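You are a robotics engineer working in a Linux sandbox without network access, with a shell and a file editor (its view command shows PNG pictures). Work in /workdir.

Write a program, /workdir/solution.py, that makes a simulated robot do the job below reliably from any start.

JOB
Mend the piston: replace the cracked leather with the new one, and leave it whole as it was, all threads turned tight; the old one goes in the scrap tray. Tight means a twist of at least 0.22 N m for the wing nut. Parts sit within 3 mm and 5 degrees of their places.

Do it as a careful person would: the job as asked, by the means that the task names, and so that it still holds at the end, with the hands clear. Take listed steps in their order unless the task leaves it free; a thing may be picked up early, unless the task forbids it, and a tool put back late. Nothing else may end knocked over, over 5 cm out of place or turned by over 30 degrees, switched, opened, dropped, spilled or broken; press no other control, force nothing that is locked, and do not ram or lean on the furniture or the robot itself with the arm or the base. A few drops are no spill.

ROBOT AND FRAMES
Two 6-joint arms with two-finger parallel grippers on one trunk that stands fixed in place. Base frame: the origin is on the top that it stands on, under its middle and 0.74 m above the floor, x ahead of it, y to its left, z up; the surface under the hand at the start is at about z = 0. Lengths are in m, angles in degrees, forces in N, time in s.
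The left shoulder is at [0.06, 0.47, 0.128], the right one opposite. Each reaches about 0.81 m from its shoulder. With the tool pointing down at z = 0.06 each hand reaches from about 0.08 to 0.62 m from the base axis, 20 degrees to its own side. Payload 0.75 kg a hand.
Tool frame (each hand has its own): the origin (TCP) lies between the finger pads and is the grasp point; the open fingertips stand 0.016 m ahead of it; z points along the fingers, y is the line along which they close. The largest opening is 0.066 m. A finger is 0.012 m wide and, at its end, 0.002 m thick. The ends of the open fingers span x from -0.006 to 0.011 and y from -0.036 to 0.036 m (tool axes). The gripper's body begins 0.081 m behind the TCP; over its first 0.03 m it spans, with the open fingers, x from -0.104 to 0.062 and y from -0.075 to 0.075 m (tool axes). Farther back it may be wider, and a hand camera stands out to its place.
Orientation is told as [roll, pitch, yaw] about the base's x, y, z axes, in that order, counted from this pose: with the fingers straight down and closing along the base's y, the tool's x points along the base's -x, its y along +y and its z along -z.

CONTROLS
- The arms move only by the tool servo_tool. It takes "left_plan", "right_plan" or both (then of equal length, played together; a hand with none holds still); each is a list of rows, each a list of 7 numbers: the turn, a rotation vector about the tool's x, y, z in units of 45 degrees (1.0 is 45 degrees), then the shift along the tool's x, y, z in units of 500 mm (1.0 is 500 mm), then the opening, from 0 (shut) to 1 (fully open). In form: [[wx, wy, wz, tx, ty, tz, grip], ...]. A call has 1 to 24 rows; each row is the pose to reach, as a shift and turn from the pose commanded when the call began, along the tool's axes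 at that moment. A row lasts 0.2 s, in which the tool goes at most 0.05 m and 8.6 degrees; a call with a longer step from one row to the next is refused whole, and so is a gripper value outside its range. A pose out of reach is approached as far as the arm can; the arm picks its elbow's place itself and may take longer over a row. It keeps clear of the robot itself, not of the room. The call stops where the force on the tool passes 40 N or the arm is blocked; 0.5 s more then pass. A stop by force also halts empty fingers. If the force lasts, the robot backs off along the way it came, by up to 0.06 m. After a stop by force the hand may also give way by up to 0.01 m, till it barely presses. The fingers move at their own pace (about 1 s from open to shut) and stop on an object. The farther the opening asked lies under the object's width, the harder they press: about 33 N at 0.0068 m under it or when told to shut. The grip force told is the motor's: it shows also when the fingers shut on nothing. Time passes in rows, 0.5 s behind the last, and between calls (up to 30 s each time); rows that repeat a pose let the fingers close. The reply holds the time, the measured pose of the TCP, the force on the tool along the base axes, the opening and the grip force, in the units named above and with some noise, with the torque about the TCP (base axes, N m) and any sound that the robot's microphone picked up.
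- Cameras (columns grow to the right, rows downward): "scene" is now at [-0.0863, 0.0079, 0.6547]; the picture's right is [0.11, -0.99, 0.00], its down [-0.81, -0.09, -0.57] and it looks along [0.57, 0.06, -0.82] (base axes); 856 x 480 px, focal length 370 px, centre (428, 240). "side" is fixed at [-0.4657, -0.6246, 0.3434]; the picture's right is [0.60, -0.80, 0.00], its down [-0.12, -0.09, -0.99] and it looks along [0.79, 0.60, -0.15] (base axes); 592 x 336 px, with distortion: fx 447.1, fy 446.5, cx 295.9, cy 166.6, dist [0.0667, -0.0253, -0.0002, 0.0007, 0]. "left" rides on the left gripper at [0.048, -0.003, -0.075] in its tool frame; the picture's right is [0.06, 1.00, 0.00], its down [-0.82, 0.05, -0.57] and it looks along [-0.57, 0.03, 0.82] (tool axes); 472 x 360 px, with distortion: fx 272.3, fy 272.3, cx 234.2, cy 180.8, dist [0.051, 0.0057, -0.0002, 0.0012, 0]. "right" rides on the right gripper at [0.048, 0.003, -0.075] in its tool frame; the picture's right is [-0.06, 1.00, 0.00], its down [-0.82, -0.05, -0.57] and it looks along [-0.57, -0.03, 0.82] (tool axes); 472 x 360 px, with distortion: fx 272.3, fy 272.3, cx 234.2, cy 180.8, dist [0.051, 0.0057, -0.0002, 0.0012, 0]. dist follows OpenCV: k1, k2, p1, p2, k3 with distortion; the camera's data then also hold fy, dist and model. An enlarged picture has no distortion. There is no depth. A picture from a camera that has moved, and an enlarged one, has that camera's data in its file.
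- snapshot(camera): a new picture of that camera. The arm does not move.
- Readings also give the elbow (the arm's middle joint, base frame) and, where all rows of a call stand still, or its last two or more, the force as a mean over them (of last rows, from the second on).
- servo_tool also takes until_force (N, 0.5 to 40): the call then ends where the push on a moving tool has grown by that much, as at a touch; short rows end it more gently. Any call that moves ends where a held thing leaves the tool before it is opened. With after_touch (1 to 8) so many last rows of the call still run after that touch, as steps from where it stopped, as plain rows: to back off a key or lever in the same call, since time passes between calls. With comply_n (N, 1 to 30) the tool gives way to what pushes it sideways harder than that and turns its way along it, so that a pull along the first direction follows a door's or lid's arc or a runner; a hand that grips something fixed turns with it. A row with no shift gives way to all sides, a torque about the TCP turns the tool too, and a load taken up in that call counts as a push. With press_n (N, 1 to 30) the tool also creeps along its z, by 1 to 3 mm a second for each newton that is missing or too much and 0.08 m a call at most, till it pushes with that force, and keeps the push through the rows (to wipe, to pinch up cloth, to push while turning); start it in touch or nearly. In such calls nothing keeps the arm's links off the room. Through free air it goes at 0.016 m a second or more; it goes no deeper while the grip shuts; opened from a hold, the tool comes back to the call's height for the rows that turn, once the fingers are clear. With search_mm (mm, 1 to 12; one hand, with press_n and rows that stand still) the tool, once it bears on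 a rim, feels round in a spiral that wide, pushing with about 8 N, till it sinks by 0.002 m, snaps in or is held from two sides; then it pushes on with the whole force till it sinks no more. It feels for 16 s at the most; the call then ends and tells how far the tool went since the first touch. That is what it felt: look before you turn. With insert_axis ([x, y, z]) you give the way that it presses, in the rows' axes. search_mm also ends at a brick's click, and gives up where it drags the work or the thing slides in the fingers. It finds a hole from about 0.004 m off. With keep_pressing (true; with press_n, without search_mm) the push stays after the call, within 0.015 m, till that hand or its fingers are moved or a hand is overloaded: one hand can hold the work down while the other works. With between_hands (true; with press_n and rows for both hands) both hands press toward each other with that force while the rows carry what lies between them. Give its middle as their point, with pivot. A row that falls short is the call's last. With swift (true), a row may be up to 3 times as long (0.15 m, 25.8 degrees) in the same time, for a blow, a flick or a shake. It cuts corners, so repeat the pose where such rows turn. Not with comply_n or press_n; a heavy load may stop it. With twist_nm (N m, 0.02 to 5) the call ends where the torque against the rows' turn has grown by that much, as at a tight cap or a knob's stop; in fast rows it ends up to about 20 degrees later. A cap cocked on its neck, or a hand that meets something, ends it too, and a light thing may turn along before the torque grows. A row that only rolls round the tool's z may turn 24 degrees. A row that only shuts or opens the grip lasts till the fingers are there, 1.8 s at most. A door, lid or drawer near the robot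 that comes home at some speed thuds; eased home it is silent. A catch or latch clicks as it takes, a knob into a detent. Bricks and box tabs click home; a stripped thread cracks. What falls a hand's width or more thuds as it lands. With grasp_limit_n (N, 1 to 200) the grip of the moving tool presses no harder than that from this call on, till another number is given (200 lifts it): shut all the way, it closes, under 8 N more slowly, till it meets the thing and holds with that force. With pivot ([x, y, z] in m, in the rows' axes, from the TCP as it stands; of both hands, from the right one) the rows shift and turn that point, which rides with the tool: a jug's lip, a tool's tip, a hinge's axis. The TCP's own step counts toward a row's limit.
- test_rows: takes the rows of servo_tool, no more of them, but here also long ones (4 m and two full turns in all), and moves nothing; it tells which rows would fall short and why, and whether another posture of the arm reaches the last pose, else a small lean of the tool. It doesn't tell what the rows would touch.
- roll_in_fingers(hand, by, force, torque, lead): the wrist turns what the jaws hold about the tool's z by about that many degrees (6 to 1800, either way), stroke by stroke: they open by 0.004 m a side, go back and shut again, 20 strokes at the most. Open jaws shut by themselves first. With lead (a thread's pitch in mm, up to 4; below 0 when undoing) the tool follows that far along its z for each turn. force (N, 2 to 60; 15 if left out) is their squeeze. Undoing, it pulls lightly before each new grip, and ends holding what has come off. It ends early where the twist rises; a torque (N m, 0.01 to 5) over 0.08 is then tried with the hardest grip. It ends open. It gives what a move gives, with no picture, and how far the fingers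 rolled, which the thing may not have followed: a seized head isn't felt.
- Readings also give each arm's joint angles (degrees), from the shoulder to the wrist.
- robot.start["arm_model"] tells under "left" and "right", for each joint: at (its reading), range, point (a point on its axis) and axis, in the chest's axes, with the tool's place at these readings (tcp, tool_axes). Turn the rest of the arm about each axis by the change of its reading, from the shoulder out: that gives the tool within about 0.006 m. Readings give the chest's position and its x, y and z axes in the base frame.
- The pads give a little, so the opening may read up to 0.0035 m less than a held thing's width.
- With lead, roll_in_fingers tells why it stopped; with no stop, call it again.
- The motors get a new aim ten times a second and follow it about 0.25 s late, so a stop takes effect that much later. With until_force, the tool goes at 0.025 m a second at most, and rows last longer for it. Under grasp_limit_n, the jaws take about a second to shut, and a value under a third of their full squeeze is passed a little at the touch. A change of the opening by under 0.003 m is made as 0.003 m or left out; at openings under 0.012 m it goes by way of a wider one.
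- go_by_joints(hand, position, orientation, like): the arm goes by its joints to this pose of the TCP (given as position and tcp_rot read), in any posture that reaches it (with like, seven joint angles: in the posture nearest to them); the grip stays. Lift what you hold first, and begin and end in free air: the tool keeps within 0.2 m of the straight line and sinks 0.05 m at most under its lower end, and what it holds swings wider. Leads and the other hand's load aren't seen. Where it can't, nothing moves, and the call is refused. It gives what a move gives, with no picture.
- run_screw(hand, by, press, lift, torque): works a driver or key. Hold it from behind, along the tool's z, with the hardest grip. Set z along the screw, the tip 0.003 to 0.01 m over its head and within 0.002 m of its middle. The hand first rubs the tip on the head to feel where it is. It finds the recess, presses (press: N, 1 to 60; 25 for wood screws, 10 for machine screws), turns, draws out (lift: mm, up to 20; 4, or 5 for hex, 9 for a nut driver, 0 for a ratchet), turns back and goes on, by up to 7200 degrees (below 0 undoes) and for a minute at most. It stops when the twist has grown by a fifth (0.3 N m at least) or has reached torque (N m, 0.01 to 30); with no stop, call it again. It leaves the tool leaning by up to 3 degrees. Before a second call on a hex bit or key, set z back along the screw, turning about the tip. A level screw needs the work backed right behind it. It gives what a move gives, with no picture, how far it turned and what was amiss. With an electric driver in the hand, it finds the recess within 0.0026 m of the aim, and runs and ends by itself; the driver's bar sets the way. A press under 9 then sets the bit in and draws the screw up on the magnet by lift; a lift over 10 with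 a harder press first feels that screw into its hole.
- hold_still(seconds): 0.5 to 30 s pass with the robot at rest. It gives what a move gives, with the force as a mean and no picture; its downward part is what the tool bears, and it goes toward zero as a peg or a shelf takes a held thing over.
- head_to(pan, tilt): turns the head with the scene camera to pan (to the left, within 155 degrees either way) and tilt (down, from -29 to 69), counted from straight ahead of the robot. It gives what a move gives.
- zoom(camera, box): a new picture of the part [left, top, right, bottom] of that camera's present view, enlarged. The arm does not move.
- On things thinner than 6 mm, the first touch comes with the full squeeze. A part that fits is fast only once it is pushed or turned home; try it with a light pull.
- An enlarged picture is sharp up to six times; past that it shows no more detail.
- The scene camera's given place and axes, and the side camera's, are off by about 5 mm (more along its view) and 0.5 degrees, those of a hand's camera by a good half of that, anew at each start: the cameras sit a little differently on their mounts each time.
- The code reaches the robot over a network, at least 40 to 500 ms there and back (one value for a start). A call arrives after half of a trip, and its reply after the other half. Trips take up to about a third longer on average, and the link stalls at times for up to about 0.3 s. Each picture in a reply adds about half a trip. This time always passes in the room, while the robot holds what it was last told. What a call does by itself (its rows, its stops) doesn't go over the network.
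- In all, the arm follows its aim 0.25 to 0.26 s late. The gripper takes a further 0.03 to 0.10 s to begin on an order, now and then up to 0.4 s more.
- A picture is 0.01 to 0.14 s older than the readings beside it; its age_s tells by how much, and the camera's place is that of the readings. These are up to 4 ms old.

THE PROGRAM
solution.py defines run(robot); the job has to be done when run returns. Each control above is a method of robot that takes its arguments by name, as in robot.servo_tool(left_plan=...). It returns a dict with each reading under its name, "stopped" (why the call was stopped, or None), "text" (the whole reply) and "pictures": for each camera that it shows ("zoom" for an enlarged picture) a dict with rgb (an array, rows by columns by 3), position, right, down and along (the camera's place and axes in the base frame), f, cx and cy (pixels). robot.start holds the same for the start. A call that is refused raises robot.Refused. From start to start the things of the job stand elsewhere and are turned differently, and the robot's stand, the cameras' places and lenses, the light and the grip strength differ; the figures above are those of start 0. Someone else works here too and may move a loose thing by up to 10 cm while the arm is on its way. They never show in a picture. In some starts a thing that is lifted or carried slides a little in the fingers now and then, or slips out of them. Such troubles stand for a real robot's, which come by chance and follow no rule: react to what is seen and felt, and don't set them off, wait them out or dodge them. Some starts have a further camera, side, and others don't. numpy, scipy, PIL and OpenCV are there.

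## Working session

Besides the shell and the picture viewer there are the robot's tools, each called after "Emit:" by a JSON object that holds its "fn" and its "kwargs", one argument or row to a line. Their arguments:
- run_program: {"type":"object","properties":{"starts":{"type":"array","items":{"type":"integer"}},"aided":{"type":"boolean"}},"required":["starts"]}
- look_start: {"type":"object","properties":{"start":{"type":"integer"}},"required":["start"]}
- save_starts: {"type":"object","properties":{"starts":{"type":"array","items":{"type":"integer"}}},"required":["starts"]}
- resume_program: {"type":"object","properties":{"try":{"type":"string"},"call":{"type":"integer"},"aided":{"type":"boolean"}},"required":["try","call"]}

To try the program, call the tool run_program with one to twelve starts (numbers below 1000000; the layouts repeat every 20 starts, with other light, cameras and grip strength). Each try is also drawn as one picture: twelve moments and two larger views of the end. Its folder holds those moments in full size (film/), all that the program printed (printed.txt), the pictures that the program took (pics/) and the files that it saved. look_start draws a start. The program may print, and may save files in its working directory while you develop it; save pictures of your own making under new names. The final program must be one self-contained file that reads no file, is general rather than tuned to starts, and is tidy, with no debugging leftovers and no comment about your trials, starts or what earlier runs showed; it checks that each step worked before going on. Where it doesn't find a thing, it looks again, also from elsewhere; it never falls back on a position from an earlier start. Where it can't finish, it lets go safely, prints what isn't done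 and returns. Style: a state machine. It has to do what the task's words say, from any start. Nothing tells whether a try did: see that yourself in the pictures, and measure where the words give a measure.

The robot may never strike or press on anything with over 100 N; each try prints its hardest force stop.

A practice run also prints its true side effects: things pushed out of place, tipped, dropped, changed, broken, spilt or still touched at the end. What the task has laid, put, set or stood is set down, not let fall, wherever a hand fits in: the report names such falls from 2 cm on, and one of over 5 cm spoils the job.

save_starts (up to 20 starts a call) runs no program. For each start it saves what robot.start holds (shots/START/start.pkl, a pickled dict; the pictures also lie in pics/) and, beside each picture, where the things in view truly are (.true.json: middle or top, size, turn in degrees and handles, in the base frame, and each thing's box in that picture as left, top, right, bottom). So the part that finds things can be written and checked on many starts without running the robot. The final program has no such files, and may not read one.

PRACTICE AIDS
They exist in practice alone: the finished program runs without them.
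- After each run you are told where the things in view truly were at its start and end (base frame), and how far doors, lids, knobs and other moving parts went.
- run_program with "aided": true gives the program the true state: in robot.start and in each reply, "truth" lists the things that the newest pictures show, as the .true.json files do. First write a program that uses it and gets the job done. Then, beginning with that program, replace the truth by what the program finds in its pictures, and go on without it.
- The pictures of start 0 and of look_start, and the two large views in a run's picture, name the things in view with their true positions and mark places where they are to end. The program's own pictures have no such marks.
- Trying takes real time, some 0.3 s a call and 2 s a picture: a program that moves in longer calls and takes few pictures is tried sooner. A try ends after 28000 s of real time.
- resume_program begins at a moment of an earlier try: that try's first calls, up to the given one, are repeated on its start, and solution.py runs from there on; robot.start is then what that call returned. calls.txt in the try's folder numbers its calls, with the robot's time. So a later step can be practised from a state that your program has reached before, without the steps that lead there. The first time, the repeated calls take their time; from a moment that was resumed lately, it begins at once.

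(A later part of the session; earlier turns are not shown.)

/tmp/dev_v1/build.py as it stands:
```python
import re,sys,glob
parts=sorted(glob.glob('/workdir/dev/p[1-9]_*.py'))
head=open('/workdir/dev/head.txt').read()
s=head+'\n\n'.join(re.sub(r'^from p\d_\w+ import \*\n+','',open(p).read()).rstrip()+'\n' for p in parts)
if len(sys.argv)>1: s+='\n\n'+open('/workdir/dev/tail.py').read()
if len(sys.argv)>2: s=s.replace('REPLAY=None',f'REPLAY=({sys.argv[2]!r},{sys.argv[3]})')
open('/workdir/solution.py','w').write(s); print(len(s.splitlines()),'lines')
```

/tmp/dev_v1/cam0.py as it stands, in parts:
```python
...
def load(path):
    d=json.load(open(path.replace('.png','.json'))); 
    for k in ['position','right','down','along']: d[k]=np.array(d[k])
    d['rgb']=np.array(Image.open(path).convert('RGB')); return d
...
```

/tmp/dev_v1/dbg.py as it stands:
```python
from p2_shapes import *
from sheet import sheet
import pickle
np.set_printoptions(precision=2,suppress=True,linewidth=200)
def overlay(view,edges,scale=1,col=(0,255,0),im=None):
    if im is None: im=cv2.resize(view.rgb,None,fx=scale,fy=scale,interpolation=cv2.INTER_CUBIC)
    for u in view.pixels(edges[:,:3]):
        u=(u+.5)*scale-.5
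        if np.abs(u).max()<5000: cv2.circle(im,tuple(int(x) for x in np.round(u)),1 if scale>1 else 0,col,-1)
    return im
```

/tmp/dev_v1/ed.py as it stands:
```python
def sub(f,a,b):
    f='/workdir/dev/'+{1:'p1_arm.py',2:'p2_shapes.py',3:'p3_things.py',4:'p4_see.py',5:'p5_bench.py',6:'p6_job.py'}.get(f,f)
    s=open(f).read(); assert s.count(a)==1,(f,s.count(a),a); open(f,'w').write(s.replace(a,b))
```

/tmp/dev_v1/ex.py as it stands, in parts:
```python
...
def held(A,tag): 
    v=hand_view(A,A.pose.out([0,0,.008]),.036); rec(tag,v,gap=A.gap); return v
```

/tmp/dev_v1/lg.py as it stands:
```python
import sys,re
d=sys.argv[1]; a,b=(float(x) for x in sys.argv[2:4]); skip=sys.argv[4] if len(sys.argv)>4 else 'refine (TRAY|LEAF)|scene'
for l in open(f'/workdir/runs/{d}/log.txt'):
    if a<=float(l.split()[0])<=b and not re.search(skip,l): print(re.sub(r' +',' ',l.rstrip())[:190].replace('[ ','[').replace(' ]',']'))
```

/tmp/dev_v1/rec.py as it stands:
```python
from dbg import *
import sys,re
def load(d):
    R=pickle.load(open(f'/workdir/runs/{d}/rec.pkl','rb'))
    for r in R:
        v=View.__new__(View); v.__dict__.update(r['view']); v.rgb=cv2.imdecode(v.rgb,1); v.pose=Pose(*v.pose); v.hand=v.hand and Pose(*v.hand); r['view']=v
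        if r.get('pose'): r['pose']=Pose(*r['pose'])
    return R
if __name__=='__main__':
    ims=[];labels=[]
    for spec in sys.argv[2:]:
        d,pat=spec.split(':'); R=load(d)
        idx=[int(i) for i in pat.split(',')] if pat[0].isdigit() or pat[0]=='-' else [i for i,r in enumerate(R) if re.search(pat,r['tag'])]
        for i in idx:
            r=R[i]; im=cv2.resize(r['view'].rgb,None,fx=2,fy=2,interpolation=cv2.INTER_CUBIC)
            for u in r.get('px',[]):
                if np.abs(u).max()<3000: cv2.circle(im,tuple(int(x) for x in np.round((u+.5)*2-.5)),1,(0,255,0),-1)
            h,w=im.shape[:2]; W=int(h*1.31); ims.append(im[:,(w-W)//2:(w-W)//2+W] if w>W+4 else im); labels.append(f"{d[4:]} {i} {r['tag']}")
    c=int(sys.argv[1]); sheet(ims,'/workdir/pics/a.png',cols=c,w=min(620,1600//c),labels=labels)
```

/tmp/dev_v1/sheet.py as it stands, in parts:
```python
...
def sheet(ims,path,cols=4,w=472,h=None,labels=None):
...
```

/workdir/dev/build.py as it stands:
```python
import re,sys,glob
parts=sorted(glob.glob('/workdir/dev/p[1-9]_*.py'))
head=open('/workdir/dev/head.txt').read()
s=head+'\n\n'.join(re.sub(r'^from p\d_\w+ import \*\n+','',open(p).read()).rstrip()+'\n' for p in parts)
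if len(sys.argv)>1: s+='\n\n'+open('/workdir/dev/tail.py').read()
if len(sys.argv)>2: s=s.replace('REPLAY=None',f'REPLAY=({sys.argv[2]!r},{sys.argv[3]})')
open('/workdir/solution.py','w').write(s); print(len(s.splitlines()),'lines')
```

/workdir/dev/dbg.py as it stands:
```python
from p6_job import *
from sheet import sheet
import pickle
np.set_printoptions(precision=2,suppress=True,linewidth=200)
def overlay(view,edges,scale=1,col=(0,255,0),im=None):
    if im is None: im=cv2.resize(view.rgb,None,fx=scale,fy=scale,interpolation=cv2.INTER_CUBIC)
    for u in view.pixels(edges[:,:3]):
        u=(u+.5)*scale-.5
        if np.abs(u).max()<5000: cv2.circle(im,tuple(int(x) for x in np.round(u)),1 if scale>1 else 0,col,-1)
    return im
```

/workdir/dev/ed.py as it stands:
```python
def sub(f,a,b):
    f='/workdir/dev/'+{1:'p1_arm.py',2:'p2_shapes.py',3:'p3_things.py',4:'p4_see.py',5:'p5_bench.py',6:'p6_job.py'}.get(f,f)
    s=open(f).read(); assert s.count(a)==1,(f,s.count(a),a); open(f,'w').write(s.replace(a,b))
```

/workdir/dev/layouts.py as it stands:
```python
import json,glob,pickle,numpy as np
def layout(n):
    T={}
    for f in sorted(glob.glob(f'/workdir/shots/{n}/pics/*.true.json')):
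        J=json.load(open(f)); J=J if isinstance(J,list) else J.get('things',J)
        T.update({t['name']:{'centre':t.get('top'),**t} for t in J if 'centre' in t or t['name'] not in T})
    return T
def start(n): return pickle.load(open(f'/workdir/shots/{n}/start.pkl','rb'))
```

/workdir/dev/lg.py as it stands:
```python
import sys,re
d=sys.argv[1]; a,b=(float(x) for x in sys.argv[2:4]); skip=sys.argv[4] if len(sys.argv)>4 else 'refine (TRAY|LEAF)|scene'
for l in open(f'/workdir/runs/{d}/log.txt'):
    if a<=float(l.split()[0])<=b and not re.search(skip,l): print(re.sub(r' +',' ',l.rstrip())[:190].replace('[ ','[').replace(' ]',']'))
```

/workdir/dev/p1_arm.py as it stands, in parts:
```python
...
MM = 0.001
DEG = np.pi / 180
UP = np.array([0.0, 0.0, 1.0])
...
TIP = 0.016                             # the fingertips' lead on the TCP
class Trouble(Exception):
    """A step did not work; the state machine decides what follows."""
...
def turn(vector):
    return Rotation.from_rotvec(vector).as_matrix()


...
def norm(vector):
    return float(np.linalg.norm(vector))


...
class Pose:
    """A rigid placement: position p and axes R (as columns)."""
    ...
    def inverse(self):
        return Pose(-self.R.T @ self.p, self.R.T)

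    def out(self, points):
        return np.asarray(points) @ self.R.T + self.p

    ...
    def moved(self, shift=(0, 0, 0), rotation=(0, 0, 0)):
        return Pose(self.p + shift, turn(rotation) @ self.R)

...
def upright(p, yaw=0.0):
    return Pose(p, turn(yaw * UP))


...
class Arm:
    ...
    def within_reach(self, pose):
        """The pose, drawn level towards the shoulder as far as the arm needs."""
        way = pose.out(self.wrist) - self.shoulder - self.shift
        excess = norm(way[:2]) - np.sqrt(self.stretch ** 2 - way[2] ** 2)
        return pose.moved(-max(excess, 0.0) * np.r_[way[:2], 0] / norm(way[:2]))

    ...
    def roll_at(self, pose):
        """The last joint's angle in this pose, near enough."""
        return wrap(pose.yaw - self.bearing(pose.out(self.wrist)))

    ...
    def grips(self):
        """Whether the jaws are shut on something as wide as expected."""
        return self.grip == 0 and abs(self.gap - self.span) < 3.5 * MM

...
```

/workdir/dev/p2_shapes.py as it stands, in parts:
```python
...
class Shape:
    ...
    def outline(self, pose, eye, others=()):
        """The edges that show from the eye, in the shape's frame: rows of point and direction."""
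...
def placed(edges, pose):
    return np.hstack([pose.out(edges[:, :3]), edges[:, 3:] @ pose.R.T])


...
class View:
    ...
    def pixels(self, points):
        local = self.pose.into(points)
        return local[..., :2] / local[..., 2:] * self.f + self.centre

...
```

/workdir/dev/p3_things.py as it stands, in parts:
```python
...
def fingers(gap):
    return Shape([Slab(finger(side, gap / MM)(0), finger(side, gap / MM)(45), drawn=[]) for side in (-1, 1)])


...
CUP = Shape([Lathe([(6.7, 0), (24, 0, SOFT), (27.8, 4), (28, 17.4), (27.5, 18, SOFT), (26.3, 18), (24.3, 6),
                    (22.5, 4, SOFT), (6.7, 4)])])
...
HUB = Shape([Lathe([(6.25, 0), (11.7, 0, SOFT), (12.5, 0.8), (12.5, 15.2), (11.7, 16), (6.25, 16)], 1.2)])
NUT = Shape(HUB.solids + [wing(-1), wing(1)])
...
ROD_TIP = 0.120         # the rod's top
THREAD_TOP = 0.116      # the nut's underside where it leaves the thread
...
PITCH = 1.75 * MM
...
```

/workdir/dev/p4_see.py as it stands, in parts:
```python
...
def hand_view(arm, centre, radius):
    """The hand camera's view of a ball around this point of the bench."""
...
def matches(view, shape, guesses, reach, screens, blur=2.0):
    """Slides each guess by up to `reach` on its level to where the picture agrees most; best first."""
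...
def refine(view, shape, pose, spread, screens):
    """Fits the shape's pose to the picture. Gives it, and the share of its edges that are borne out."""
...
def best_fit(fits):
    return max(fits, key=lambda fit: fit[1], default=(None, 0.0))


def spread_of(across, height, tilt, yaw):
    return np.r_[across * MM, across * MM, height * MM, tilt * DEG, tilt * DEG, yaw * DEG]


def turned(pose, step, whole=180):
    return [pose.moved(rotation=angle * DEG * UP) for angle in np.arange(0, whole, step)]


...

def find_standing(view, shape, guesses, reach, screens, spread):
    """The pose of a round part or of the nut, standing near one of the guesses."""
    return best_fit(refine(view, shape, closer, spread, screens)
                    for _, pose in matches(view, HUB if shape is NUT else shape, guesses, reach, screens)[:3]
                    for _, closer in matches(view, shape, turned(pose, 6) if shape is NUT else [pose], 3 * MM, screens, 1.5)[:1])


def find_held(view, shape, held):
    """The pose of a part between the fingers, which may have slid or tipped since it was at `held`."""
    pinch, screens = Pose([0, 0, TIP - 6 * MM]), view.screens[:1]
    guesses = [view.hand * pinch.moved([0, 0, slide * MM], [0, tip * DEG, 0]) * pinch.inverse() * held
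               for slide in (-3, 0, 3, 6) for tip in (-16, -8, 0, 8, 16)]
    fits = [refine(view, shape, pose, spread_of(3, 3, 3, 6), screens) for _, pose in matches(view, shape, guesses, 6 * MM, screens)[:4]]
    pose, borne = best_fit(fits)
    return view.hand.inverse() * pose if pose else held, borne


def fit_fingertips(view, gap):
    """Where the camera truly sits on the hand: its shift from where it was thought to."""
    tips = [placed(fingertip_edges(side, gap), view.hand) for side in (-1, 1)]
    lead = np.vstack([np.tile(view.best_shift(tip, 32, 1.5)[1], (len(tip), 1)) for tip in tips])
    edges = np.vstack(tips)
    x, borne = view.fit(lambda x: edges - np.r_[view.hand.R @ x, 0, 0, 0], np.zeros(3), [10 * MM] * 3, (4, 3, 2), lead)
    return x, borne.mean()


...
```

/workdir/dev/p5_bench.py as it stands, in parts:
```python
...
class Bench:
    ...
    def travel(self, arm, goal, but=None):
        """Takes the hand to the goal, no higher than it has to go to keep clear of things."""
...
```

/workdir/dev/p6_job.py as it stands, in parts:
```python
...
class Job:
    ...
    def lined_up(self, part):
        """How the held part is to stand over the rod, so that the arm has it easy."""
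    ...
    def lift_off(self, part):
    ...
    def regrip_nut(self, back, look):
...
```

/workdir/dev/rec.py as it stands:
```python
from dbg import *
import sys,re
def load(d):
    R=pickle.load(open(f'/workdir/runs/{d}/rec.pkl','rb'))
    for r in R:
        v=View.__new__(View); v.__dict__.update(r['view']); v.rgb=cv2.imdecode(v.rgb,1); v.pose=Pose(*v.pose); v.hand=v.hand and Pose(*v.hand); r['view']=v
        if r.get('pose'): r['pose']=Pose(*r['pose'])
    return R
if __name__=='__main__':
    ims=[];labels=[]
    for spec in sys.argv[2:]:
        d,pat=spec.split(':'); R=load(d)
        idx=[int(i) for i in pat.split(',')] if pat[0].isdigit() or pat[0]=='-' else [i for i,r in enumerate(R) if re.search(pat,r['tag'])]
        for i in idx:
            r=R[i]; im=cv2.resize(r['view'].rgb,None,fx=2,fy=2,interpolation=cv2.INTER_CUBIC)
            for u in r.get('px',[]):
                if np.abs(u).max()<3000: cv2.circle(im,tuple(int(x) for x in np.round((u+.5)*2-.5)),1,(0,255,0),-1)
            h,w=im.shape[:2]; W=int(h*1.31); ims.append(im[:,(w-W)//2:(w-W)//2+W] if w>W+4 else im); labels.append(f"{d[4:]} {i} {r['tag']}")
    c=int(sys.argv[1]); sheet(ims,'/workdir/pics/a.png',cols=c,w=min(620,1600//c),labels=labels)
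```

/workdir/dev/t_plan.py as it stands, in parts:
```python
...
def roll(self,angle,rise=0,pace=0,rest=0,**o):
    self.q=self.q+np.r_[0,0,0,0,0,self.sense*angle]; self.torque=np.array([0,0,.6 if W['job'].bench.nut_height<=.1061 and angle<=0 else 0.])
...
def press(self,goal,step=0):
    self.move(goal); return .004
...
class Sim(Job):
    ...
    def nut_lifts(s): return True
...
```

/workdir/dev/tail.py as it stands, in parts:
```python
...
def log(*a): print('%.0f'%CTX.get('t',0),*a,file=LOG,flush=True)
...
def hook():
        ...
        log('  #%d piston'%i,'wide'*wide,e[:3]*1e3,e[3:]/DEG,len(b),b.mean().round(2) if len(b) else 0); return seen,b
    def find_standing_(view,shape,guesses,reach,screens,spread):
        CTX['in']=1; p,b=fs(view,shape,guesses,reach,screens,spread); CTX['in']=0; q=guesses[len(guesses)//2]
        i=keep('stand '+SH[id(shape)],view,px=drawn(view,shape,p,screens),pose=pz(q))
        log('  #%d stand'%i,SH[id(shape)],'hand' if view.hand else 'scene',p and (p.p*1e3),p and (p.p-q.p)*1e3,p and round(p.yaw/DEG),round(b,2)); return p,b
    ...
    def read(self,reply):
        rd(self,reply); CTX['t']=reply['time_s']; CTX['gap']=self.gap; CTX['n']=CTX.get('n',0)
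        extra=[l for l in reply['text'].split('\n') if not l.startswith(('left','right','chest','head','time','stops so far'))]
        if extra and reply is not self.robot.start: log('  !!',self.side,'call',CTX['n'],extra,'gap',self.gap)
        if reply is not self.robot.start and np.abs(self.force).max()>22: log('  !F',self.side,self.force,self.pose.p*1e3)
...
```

```bash
cd /workdir/dev; python3 rec.py 4 017_start21:56,55,18 017_start31:50,48 017_start24:43,10 017_start25:41
```

```text
(no output)
```

View /workdir/pics/a.png

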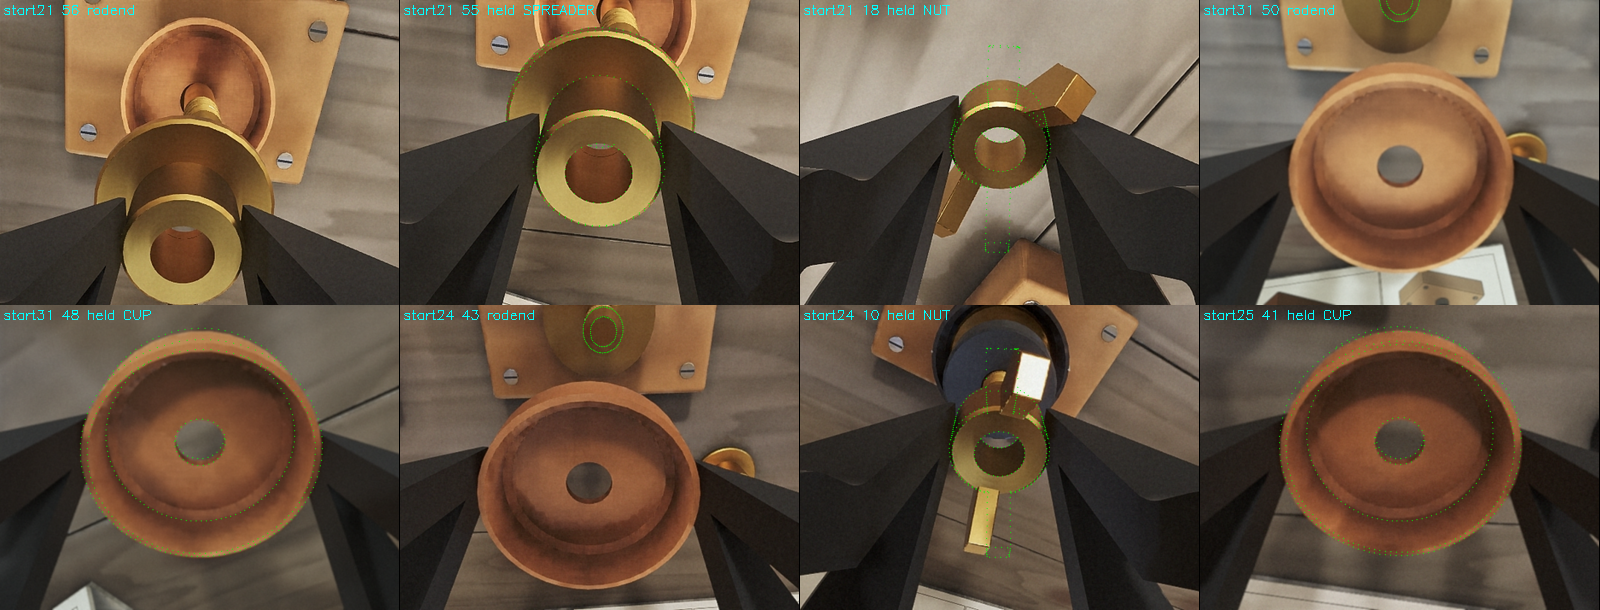

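```bash
cd /workdir/dev; python3 lg.py 017_start24 135 185 | cut -c1-150; python3 - <<'E'
import pickle,numpy as np
np.set_printoptions(precision=2,suppress=True,linewidth=200)
C=pickle.load(open(f'/workdir/runs/017_start21/calls.pkl','rb'))
for i in (114,115,116): print(i,C[i][2]['text'].replace('\n',' | ')[:620],'\n')
E
grep -h "held NUT" ../runs/01[4-7]*/log.txt | awk '{print $NF}' | sort -n | head -12 | tr '\n' ' '; for d in ../runs/01[67]*; do grep -m1 "held NUT" $d/log.txt | tr -s ' ' | sed 's/.*\] \[//'; done | tr '\n' '|'
```

```text
137 roll 180 [267. -0.8 133.1] q6 89.3 Tz -0.08 0.0233
143 shut left [269.4 -1.4 133.6] yaw -155 lean 0.3 q6 -90 0.0229
146 roll 180 [267. -1. 134.4] q6 89.4 Tz -0.08 0.0229
152 shut left [269.3 -1.5 134.1] yaw -155 lean 0.6 q6 -89 0.0233
154 roll 179 [267.4 -0.8 134.8] q6 89.6 Tz -0.06 0.0233
160 shut left [268.9 -1.5 136.1] yaw -155 lean 0.6 q6 -90 0.0233
163 roll 180 [267.2 -0.3 137.1] q6 89.3 Tz -0.01 0.0229
165 press left [266. -0.5 140.] left -1.9 F [3.4 -8.7 0.6]
172 shut left [268.3 -1.5 136.4] yaw -155 lean 0.5 q6 -89 0.0241
175 roll 179 [267.5 -0.3 136.9] q6 89.1 Tz 0.00 0.0241
177 press left [267.3 -1.3 142.1] left -0.9 F [2.9 -8.1 2.2]
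179 #9 held NUT [-0.2 0. 19.5] d [-0.2 0. 0.] [0.9 -1.1 -3.] 0.54
179 PARK call 96 ['wing nut', None] 3 cpu 14
179 #10 held NUT [-0.3 -0.1 19.7] d [-0.2 -0.1 0.2] [0.3 -0.4 0.6] 0.51
184 #11 held NUT [-0.5 -0.1 20.] d [-0.2 -0. 0.3] [0.2 0.3 -2.4] 0.56
114 time_s: 212.7 | left_position: [0.3197, 0.0461, 0.1364] | left_tcp_rot: [0.9, 1.4, -149.4] | left_wrist_force: [2.3, -3.8, 0.8] | left_mean force: [2.51, -4.32, -0.08] | left_ft_torque: [0.12, 0.15, 0.02] | left_finger_gap: 0.023 | left_finger_force: 26.2 | left_joint angles: [59.1, 28.4, 0.0, 66.9, -1.5, 83.8, -90.2] | left_elbow: [0.1598, 0.3029, 0.3639] | right_position: [0.3004, -0.47, 0.2216] | right_tcp_rot: [0.2, -0.2, 0.4] | right_wrist_force: [0.0, 0.1, 0.2] | right_mean force: [0.13, -0.18, -0.15] | right_ft_torque: [0.02, -0.01, -0.01] | right_finger_gap: 0.066 | right_finger_force: 0.1 | right_joint a 

115 time_s: 214.4 | left_position: [0.3189, 0.0452, 0.1367] | left_tcp_rot: [1.8, 0.0, -93.8] | left_wrist_force: [-4.2, 4.5, 0.6] | left_ft_torque: [0.06, 0.09, -0.11] | left_finger_gap: 0.0232 | left_finger_force: 26.2 | left_joint angles: [59.2, 28.4, 0.0, 66.8, -1.5, 83.7, -34.5] | left_elbow: [0.16, 0.3021, 0.3639] | right_position: [0.3004, -0.47, 0.2216] | right_tcp_rot: [0.2, -0.2, 0.4] | right_wrist_force: [0.0, 0.6, 0.5] | right_ft_torque: [0.05, 0.02, -0.02] | right_finger_gap: 0.066 | right_finger_force: 0.1 | right_joint angles: [-0.1, -22.5, 0.0, 113.7, 0.2, 88.6, -0.6] | right_elbow: [0.0, -0.4699, 0.4 

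116 time_s: 216.1 | left_position: [0.3196, 0.0454, 0.1434] | left_tcp_rot: [2.2, -0.1, -97.4] | left_wrist_force: [-1.0, 1.0, -2.2] | left_ft_torque: [-0.22, -0.12, -0.01] | left_finger_gap: 0.0232 | left_finger_force: 25.9 | left_joint angles: [59.2, 28.1, 0.0, 66.0, -1.7, 84.5, -38.1] | left_elbow: [0.159, 0.3028, 0.365] | right_position: [0.3004, -0.47, 0.2216] | right_tcp_rot: [0.2, -0.2, 0.4] | right_wrist_force: [0.3, 0.0, -0.4] | right_ft_torque: [0.03, 0.03, -0.01] | right_finger_gap: 0.066 | right_finger_force: 0.1 | right_joint angles: [-0.1, -22.5, 0.0, 113.7, 0.2, 88.6, -0.6] | right_elbow: [0.0, -0.4699 

0.48 0.49 0.5 0.51 0.51 0.52 0.52 0.54 0.56 0.62 0.63 0.65  0.6 -0.5 0.8] 0.8| 0.4 -0.6 1.4] 0.73|-0.2 -1. 1.4] 0.77|0.2 0.4 1. ] 0.71|-0.2 -0.1 1.1] 0.79| 0.3 -0.1 1.1] 0.75| 0.3 -0.3 0.9] 0.77| 0.6 -0.4 1.6] 0.63|-0.9 -0.1 3. ] 0.7|-0.7 -0.1 2.9] 0.66|0.6 0.2 1.7] 0.74| 0.8 0.1 -0.1] 0.77| 0.1 -1.4 0.6] 0.5| 0. -0.3 2.6] 0.75|0.8 0.2 0.8] 0.76| 0.9 -1.1 -3. ] 0.54|-1.2 0.1 2.8] 0.62|-0.1 -0.1 1.6] 0.73| 0.1 -0.1 1.1] 0.7|-0.6 -0.5 1.2] 0.77|1.6 0.3 0.4] 0.71|-0.6 -0.6 1. ] 0.78|-0.5 -0.3 0.2] 0.71|
```

```bash
cd /workdir/dev; python3 - <<'E'
import glob,re
for d in sorted(glob.glob('/workdir/runs/017*')):
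    L=open(d+'/log.txt').read().split('\n'); i=max(k for k,l in enumerate(L) if 'PULL_TIGHT' in l)
    s=[re.search(r'q6 (-?[\d.]+) Tz (-?[\d.]+)',l) for l in L[i-1:]]; s=[(float(m[1]),float(m[2])) for m in s if m]
    q0=float(re.findall(r'shut left.*q6 (-?\d+)','\n'.join(L[:i]))[-1]); y0=float(re.findall(r'shut left.*yaw (-?\d+)','\n'.join(L[:i]))[-1])
    fy=float([re.search(r'\] (-?[\d.]+)',l) for l in L[i:] if 'refine NUT' in l][-1][1])
    print(d[-2:],'nut turned %.0f |'%(((y0+90-fy)+45)%180-45),' '.join('%.0f:%.2f'%(q0-q,t) for q,t in s)[:170])
E
```

```text
20 nut turned 46 | 41:-0.22 41:0.20 43:0.29 45:0.37 48:0.38 50:0.38 53:0.41 56:0.33 58:0.27 62:0.15 64:0.20 66:0.24 68:0.27 70:0.36 72:0.56 72:0.51 74:0.61 74:0.61
21 nut turned 38 | 38:-0.22 38:0.28 40:0.37 43:0.40 45:0.35 48:0.37 50:0.37 53:0.37 56:0.35 58:0.20 61:0.25 63:0.22 65:0.30 69:0.07 71:0.11 73:0.33 75:0.49 77:0.57 77:0.54 80:0.60 80:0.58
22 nut turned 34 | 32:-0.17 32:0.32 34:0.40 37:0.40 40:0.40 42:0.36 45:0.34 47:0.27 50:0.14 53:0.17 55:0.27 58:0.24 60:0.35 61:0.59 62:0.52 63:0.63 64:0.57
23 nut turned 40 | 34:-0.30 34:0.12 36:0.28 38:0.39 41:0.48 44:0.43 46:0.40 49:0.30 51:0.37 54:0.34 57:0.15 59:0.20 62:0.23 64:0.20 66:0.36 69:0.26 71:0.42 74:0.34 76:0.48 78:0.59 78:0.52 8
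24 nut turned 40 | 33:-0.16 33:0.22 35:0.32 38:0.33 40:0.33 43:0.33 45:0.28 48:0.24 51:0.18 54:0.11 56:0.20 58:0.18 61:0.23 62:0.44 64:0.48 67:0.60 67:0.54 69:0.56 69:0.48 73:0.43 75:0.34 7
25 nut turned 38 | 35:-0.36 35:0.13 37:0.29 39:0.40 41:0.48 44:0.44 46:0.42 49:0.37 52:0.31 54:0.28 58:0.10 59:0.20 62:0.25 65:0.22 66:0.38 69:0.30 71:0.41 74:0.52 76:0.54 78:0.61 78:0.53 8
26 nut turned 18 | 16:-0.12 16:0.22 18:0.27 21:0.31 23:0.30 26:0.28 28:0.24 32:0.06 34:0.10 37:0.16 39:0.15 41:0.26 43:0.43 45:0.50 47:0.64 48:0.55
27 nut turned 43 | 17:-0.14 18:0.29 20:0.34 23:0.31 26:0.30 28:0.27 31:0.31 34:0.10 36:0.10 38:0.19 41:0.18 43:0.23 45:0.45 47:0.55 47:0.47 49:0.63 50:0.53 52:0.70 52:0.64
28 nut turned 38 | 31:-0.20 32:0.23 34:0.28 36:0.36 39:0.28 42:0.31 44:0.30 47:0.27 50:0.27 52:0.10 55:0.15 57:0.25 60:0.20 62:0.32 64:0.50 66:0.54 68:0.67 68:0.56
29 nut turned 40 | 36:-0.15 36:0.28 39:0.39 41:0.30 44:0.32 46:0.29 49:0.31 52:0.03 54:0.11 57:0.17 59:0.19 61:0.31 63:0.48 65:0.54 68:0.63 68:0.51 70:0.61 70:0.59
30 nut turned 21 | 17:-0.20 17:0.24 20:0.31 22:0.39 25:0.39 27:0.32 30:0.26 33:0.05 36:0.07 38:0.21 40:0.20 42:0.19 44:0.43 46:0.50 49:0.63 49:0.51 50:0.68 51:0.56
31 nut turned 26 | 20:-0.20 20:0.30 23:0.32 26:0.31 28:0.28 31:0.27 33:0.21 36:0.10 39:0.12 41:0.21 44:0.19 46:0.22 48:0.36 50:0.53 52:0.53 54:0.62 55:0.56
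```

```bash
cd /workdir/dev; python3 - <<'E'
from ed import sub
sub(4,'''def turned(pose, step, whole=180):
    return [pose.moved(rotation=angle * DEG * UP) for angle in np.arange(0, whole, step)]''','''def turned(pose, step, whole=180):
    return [pose * upright([0, 0, 0], angle * DEG) for angle in np.arange(0, whole, step)]''')
s=open('p4_see.py').read()
a=s.index('def find_standing('); b=s.index('def fit_fingertips(')
s=s[:a]+'''def find_standing(view, shape, guesses, reach, screens, spread):
    """The pose of a round part or of the nut near one of the guesses, and the share of its edges that are borne out."""
    return best_fit(refine(view, shape, closer, spread, screens)
                    for _, pose in matches(view, HUB if shape is NUT else shape, guesses, reach, screens)[:4]
                    for _, closer in matches(view, shape, turned(pose, 6) if shape is NUT else [pose], 3 * MM, screens, 1.5)[:1])


def find_held(view, shape, held):
    """The pose of a part between the fingers, which may have slid, tipped or turned since it was at `held`."""
    pinch = Pose([0, 0, TIP - 6 * MM])
    guesses = [view.hand * pinch.moved([0, 0, slide * MM], [0, tip * DEG, 0]) * pinch.inverse() * held
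               for slide in (-3, 0, 3, 6) for tip in (-16, -8, 0, 8, 16)]
    pose, borne = find_standing(view, shape, guesses, 6 * MM, view.screens[:1], spread_of(3, 3, 3, 6))
    return view.hand.inverse() * pose if pose else held, borne


'''+s[b:]
open('p4_see.py','w').write(s)
E
cat > t_held.py <<'E'
from rec import *
import glob,sys,re,time
res={}
for d in sorted(glob.glob('/workdir/runs/017*')+glob.glob('/workdir/runs/016*')[:4]):
    d=d.split('/')[-1]; R=load(d); L=open(f'/workdir/runs/{d}/log.txt').read()
    for i,r in enumerate(R):
        if not r['tag'].startswith('held'): continue
        v=r['view']; v.tensors={}; v.fields={}; v.screens=[(fingers(r['gap']),v.hand)]
        m=re.search(r'#%d held \w+ \[(.*?)\] d \[.*?\] \[(.*?)\] ([\d.]+)'%i,L); old=np.array(m[1].split(),float); ob=float(m[3])
        t=time.process_time(); h,b=find_held(v,globals()[r['tag'].split()[1]],r['pose']); t=time.process_time()-t
        res.setdefault(r['tag'],[]).append((ob,b,t))
        if abs(b-ob)>.1 or norm(h.p*1e3-old)>1.2 or b<.6: print(d,i,r['tag'],old,h.p*1e3,ob,'%.2f'%b,'yaw %.0f lean %.1f'%(np.degrees(np.arcsin(h.R[1,1])),h.lean/DEG))
for k,a in res.items(): print(k,len(a),np.mean(a,0),np.min(a,0))
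E
python3 t_held.py
```

```text
016_start10 32 held CUP [-0.6 -0.1 20. ] [-0.43 -0.09 19.88] 0.68 0.58 yaw -57 lean 0.8
016_start13 21 held CUP [-3.7  0.4 21.7] [-4.01  0.35 22.31] 0.61 0.78 yaw 89 lean 2.8
016_start13 23 held CUP [-4.1  0.3 22.3] [-4.27  0.51 22.4 ] 0.74 0.64 yaw 81 lean 2.9
016_start13 29 held CUP [ 0.4  0.2 20.2] [ 0.12  0.15 20.69] 0.7 0.82 yaw -60 lean 4.0
016_start13 32 held CUP [ 0.6  0.2 20.1] [ 0.23  0.16 20.62] 0.67 0.80 yaw -65 lean 4.0
016_start13 46 held CUP [-0.2  0.2 20.8] [ 0.17  0.19 20.38] 0.81 0.68 yaw 27 lean 0.7
016_start18 31 held CUP [-0.5  0.  20.4] [-0.22  0.02 20.1 ] 0.76 0.63 yaw -28 lean 0.1
016_start18 33 held CUP [-0.7  0.1 20.6] [-0.12  0.1  19.89] 0.77 0.60 yaw -29 lean 0.2
016_start6 22 held CUP [ 0.9 -0.1 21.2] [ 0.95 -0.1  20.98] 0.87 0.77 yaw 81 lean 0.9
016_start6 41 held CUP [-0.2 -0.  20.9] [-0.45  0.02 21.21] 0.67 0.78 yaw 14 lean 0.5
016_start6 42 held CUP [-0.5 -0.1 21.2] [-0.06 -0.21 20.69] 0.78 0.66 yaw 12 lean 0.4
017_start20 37 held CUP [ 0.6  0.1 19.9] [-0.7   0.48 21.91] 0.74 0.54 yaw 88 lean 1.9
017_start20 44 held CUP [-0.5 -0.1 20.2] [-0.14 -0.05 19.6 ] 0.78 0.65 yaw -11 lean 0.1
017_start20 46 held CUP [ 1.3 -0.5 17.9] [ 0.3  -0.06 19.31] 0.51 0.46 yaw -16 lean 0.7
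017_start21 16 held NUT [-0.2 -0.1 17.8] [ 0.09 -0.06 17.79] 0.5 0.82 yaw -38 lean 0.8
017_start21 17 held NUT [ 0.1 -0.1 17.8] [ 0.04 -0.09 17.93] 0.51 0.81 yaw -38 lean 0.8
017_start21 18 held NUT [-0.2 -0.1 17.8] [-0.04 -0.03 17.89] 0.49 0.89 yaw -38 lean 0.9
017_start22 41 held CUP [ 1.3  0.  19.8] [ 1.63 -0.   19.24] 0.82 0.64 yaw 27 lean 0.5
017_start23 32 held CUP [ 0.5 -0.2 21.8] [ 0.32 -0.02 22.15] 0.75 0.52 yaw -89 lean 4.9
017_start23 50 held CUP [ 0.3 -0.1 21.4] [ 0.22 -0.03 21.41] 0.77 0.88 yaw 40 lean 0.5
017_start24 9 held NUT [-0.2  0.  19.5] [-0.07  0.03 19.88] 0.54 0.72 yaw -12 lean 0.3
017_start24 10 held NUT [-0.3 -0.1 19.7] [-0.18 -0.   19.94] 0.51 0.75 yaw -12 lean 0.5
017_start24 11 held NUT [-0.5 -0.1 20. ] [-0.29 -0.03 19.96] 0.56 0.81 yaw -12 lean 0.5
017_start25 41 held CUP [ 1.  -0.  20.8] [ 0.18  0.   21.67] 0.47 0.49 yaw 89 lean 6.5
017_start25 42 held CUP [ 1.4 -0.1 20.1] [ 1.08 -0.06 20.57] 0.66 0.79 yaw 89 lean 0.7
017_start26 42 held CUP [ 1.   0.1 19.7] [ 0.43  0.13 20.44] 0.61 0.80 yaw 13 lean 1.0
017_start29 29 held CUP [-0.3 -0.1 20.2] [-0.47 -0.07 20.4 ] 0.76 0.88 yaw 75 lean 0.6
017_start30 21 held CUP [ 1.1  0.1 21.5] [ 1.41  0.1  21.05] 0.82 0.67 yaw 88 lean 0.3
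017_start30 22 held CUP [ 1.   0.1 21.6] [ 1.47  0.09 21.06] 0.83 0.66 yaw 89 lean 0.6
017_start30 32 held CUP [ 1.2  0.9 19.3] [ 0.59 -0.07 21.17] 0.53 0.73 yaw -60 lean 0.4
017_start30 41 held CUP [ 0.7  0.1 21.1] [ 1.08  0.11 20.48] 0.83 0.64 yaw 27 lean 0.7
017_start30 42 held CUP [ 0.8  0.2 21.2] [ 1.19  0.19 20.69] 0.84 0.71 yaw 33 lean 0.7
017_start31 29 held CUP [-0.6 -0.  20.1] [-0.22 -0.03 19.5 ] 0.79 0.62 yaw 89 lean 0.1
017_start31 30 held CUP [-0.4  0.  19.9] [ 0.01 -0.01 19.28] 0.75 0.61 yaw 85 lean 0.3
017_start31 39 held CUP [ 1.2 -0.1 21.9] [ 1.7   0.01 21.15] 0.8 0.66 yaw -56 lean 0.5
017_start31 48 held CUP [ 1.4  0.  20.3] [ 1.43  0.   20.25] 0.52 0.52 yaw 59 lean 0.3
held NUT 82 [0.74 0.76 1.16] [0.49 0.63 1.08]
held WEIGHT 82 [0.83 0.83 0.2 ] [0.75 0.75 0.19]
held SPREADER 83 [0.86 0.86 0.26] [0.76 0.76 0.24]
held CUP 131 [0.74 0.72 0.27] [0.47 0.46 0.25]
```

```bash
cd /workdir/dev; cat > t_cup.py <<'E'
from rec import *
import re
ims=[];labels=[]
for d,i in (('017_start20',46),('017_start20',37),('017_start25',41),('017_start31',48),('017_start23',32),('017_start30',41)):
    r=load(d)[i]; v=r['view']; v.tensors={}; v.fields={}; v.screens=[(fingers(r['gap']),v.hand)]
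    h,b=find_held(v,CUP,r['pose']); p=v.hand*h
    im=cv2.resize(np.clip(v.rgb*1.5,0,255).astype(np.uint8),None,fx=2,fy=2,interpolation=cv2.INTER_CUBIC)
    im=overlay(v,placed(CUP.outline(p,v.pose.p,v.screens),p)[::2],2,im=im)
    c=np.round(v.pixels(p.out([0,0,.01]))*2).astype(int); ims.append(im[max(0,c[1]-310):c[1]+310,max(0,c[0]-310):c[0]+310]); labels.append(f'{d} {i} {b:.2f}')
sheet(ims,'/workdir/pics/a.png',cols=3,w=520,labels=labels)
E
python3 t_cup.py
```

```text
(no output)
```

View /workdir/pics/a.png

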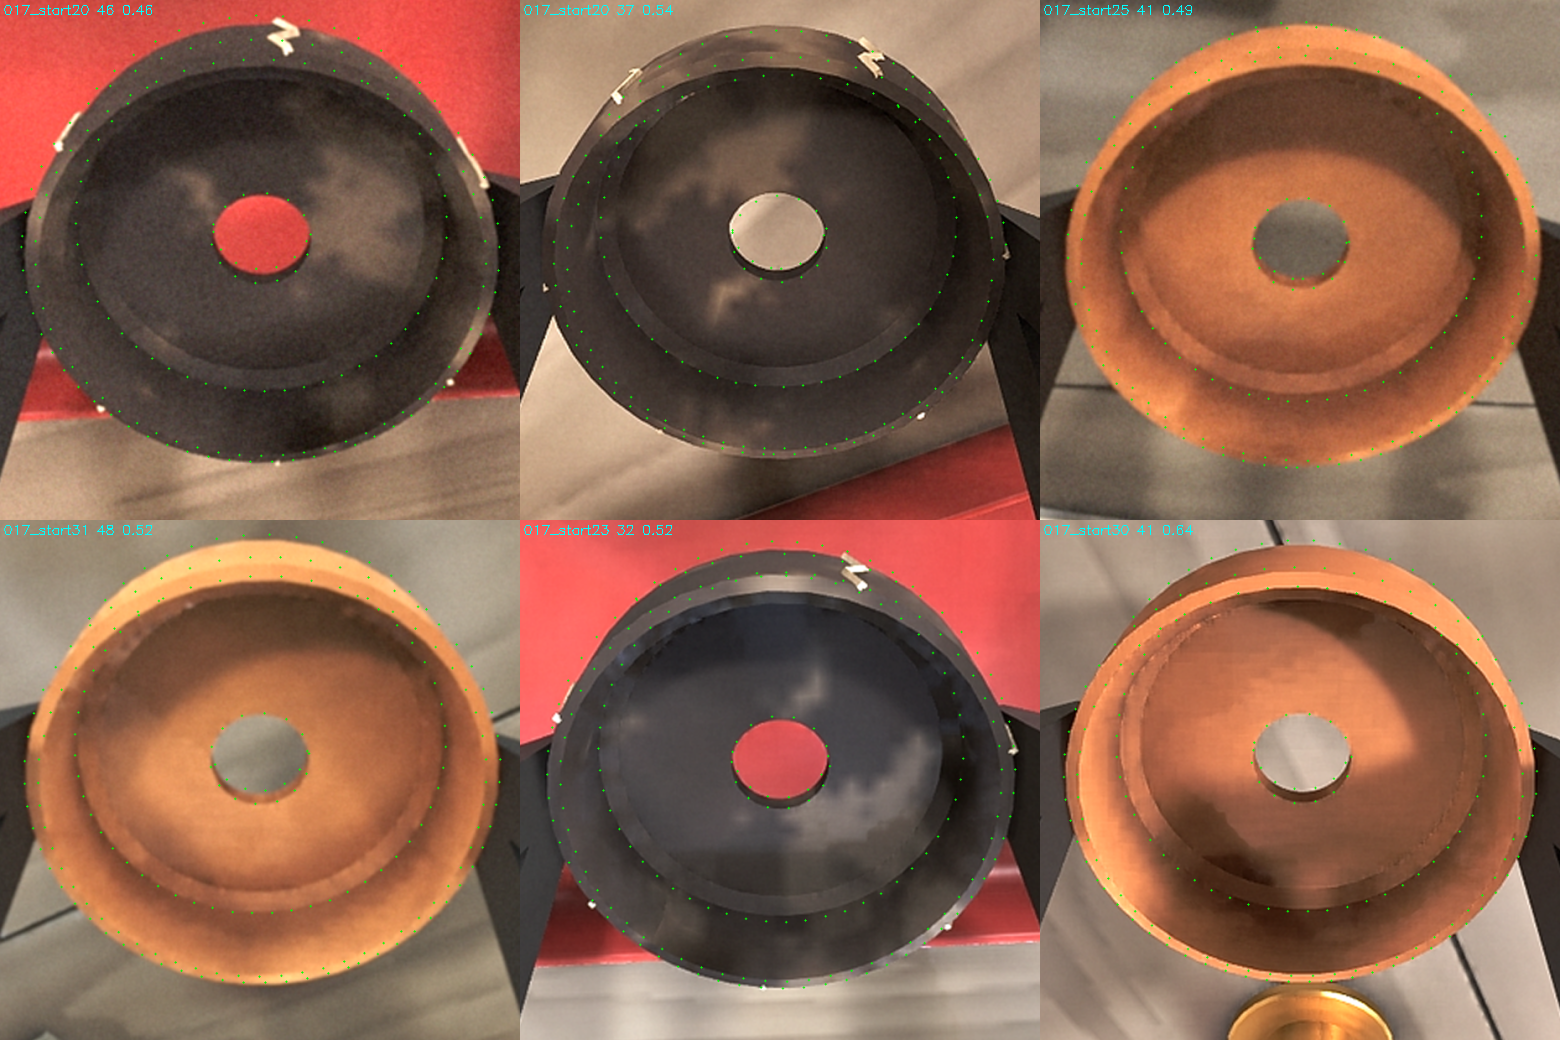

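```bash
cd /workdir/dev; python3 - <<'E'
from ed import sub
sub(4,'''def find_standing(view, shape, guesses, reach, screens, spread):''','''def find_standing(view, shape, guesses, reach, screens, spread, tries=3):''')
sub(4,'''guesses, reach, screens)[:4]
''','''guesses, reach, screens)[:tries]
''')
sub(4,'''    pose, borne = find_standing(view, shape, guesses, 6 * MM, view.screens[:1], spread_of(3, 3, 3, 6))''','''    pose, borne = find_standing(view, shape, guesses, 6 * MM, view.screens[:1], spread_of(3, 3, 3, 6), 10 if shape is CUP else 4)''')
sub(4,'''for slide in (-3, 0, 3, 6) for tip in (-16, -8, 0, 8, 16)]''','''for slide in (-3, -1, 0, 1, 3, 6) for tip in (-16, -8, -3, 0, 3, 8, 16)]''')
sub('tail.py','def find_standing_(view,shape,guesses,reach,screens,spread):\n','def find_standing_(view,shape,guesses,reach,screens,spread,*a):\n        if a: return fs(view,shape,guesses,reach,screens,spread,*a)\n')
E
python3 t_held.py | awk '/^held/ || $(NF-4)<0.6' | cut -c1-150
```

```text
held NUT 82 [0.74 0.76 1.33] [0.49 0.64 1.16]
held WEIGHT 82 [0.83 0.83 0.33] [0.75 0.75 0.29]
held SPREADER 83 [0.86 0.86 0.44] [0.76 0.76 0.39]
held CUP 131 [0.74 0.77 0.63] [0.47 0.67 0.54]
```

```bash
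cd /workdir/dev; python3 - <<'E'
from ed import sub
sub(6,'''        for stroke in range(24):
            angle = 90 * DEG - arm.q[5]
            arm.roll(angle, PITCH * angle / (2 * np.pi))
            bench.nut_height += PITCH * angle / (2 * np.pi)
            if bench.nut_height > THREAD_TOP + 0.25 * MM and self.nut_lifts():
                self.lift_off(bench.nut)
                return self.deliver
            self.regrip_nut(-np.pi, look=stroke == 0)
        raise Trouble("the wing nut does not come off")
''','''        loose = bench.nut_height > THREAD_TOP - MM and self.nut_lifts()
        for stroke in range(24):
            if loose:
                self.lift_off(bench.nut)
                return self.deliver
            if stroke:
                self.regrip_nut(-np.pi, look=stroke == 1)
            angle = 90 * DEG - arm.q[5]
            arm.roll(angle, PITCH * angle / (2 * np.pi))
            bench.nut_height += PITCH * angle / (2 * np.pi)
            loose = bench.nut_height > THREAD_TOP + 0.25 * MM and self.nut_lifts()
        raise Trouble("the wing nut does not come off")
''')
sub(6,'''        arm = self.left
        start = arm.pose
        arm.press(start.moved(0.006 * UP))
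        return arm.pose.p[2] - start.p[2] > 3 * MM and arm.grips()''','''        arm = self.left
        return arm.press(arm.pose.moved(0.007 * UP)) > -3.5 * MM and arm.grips()''')
sub(6,'''            hand = at.moved(0.13 * UP) * arm.held.inverse()
            return abs(arm.roll_at(hand) - wish) + 200 * max(0.0, 0.002 - arm.spare(hand))
''','''            hand = at.moved(0.13 * UP) * arm.held.inverse()
            spare = min(arm.spare(hand), arm.spare(self.past_rod(at)) + 0.006)
            return abs(arm.roll_at(hand) - wish) + 200 * max(0.0, 0.002 - spare)
''')
sub(6,'''    def aim_at_rod(self, at):
        """Looks past the held part at the rod, and at the part in the fingers."""
        arm = self.left
        hand = at.moved((ROD_TIP + 0.022) * UP) * arm.held.inverse()
        ahead = upright([0, 0, 0], hand.yaw).out([arm.load.radius + 0.008, 0, 0])
        self.bench.travel(arm, arm.within_reach(hand.moved(ahead)))
''','''    def past_rod(self, at):
        """The hand's pose from which its camera sees the rod's end behind the held part."""
        hand = at.moved((ROD_TIP + 0.022) * UP) * self.left.held.inverse()
        return hand.moved(turn(hand.yaw * UP) @ [0.031, 0, 0])

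    def aim_at_rod(self, at):
        """Looks at the part in the fingers and at the rod's end, and brings the one over the other."""
        arm, piston = self.left, self.bench.piston
        self.bench.travel(arm, arm.within_reach(self.past_rod(at)))
''')
sub(6,'''        piston = self.bench.piston
        view = hand_view(arm, piston.p + ROD_TIP''','''        view = hand_view(arm, piston.p + ROD_TIP''')
sub(6,'''and not (askew or crosswise) else self.park''','''and not (askew or crosswise or arm.misfit) else self.park''')
sub(6,'''        at = self.lined_up(part)
''','''        at, arm.misfit = self.lined_up(part), True
''')
sub(6,'''        arm.held.p[1] = 0.0
''','''        arm.held.p[1], arm.misfit = 0.0, False
''')
sub(1,'''        self.calibrated = False
''','''        self.calibrated = False
        self.misfit = False     # the load has been tried on the rod in this grip
''')
E
python3 build.py d; cat t_plan.py | head -40
```

```text
1660 lines
import sys,time,io,contextlib,traceback
from p6_job import *
import p6_job as J
from layouts import *
np.set_printoptions(precision=3,suppress=True,linewidth=200)
class Rob:
    class Refused(Exception): pass
W={}
def follow(self,path,free):
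    b=W['job'].bench; pts=hull(self,self.gap); W['last']=self.load or W.get('last')
    for q in path:
        p=self.true_at(q)[0]
        if norm((p.p-b.piston.p)[:2])>.02:
            c=b.clearance(p.out(pts),W.get('but') or W['last'])
            if c<W['clear'][0]: W['clear']=(round(float(c),4),W['state'],self.side,p.p)
    self.q=path[-1].copy(); self.aim=self.q.copy()
def roll(self,angle,rise=0,pace=0,rest=0,**o):
    self.q=self.q+np.r_[0,0,0,0,0,self.sense*angle]; self.torque=np.array([0,0,.6 if W['job'].bench.nut_height<=.1061 and angle<=0 else 0.])
def jaws(self,o): self.grip=float(np.clip(o/OPEN,0,1)); self.gap=o or self.span
Arm.follow=follow; Arm.roll=roll; Arm.jaws=jaws; Arm.slacken=lambda s:None
Arm.grips=lambda s:s.grip==0
def press(self,goal,step=0):
    self.move(goal); return .004
Arm.press=press
class Sim(Job):
    def try_sight(s,arm,spread=None): return [0.]*6
    def calibrate(s,arm):
        p=s.bench.piston; yaw=arm.bearing(p.p); s.bench.travel(arm,arm.within_reach(pointing_down(upright(p.p,yaw).out([-.05,0,.21]),yaw))); arm.calibrated=True
    def look_in_hand(s,arm): return True
    def see_nut(s): return upright(s.bench.on_rod(s.bench.nut_height).p,W['nutyaw'])
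    def nut_lifts(s): return True
    def still_there(s,arm,part,stance):
        W['but']=part
        if stance.cost>0: W['notes'].append(f'{part.name[:3]}{arm.side[0]}:{stance.cost*1e3:.0f}')
        return True
    def see_tray(s,arm): pass
    def fetch(s):
        b=s.bench; part=b.old if not b.in_tray(b.old.pose) else b.mended[len(b.stack)]
        if W['shove'] and part.name not in W['shoved']:
            W['shoved'].append(part.name); rng=W['rng']
```

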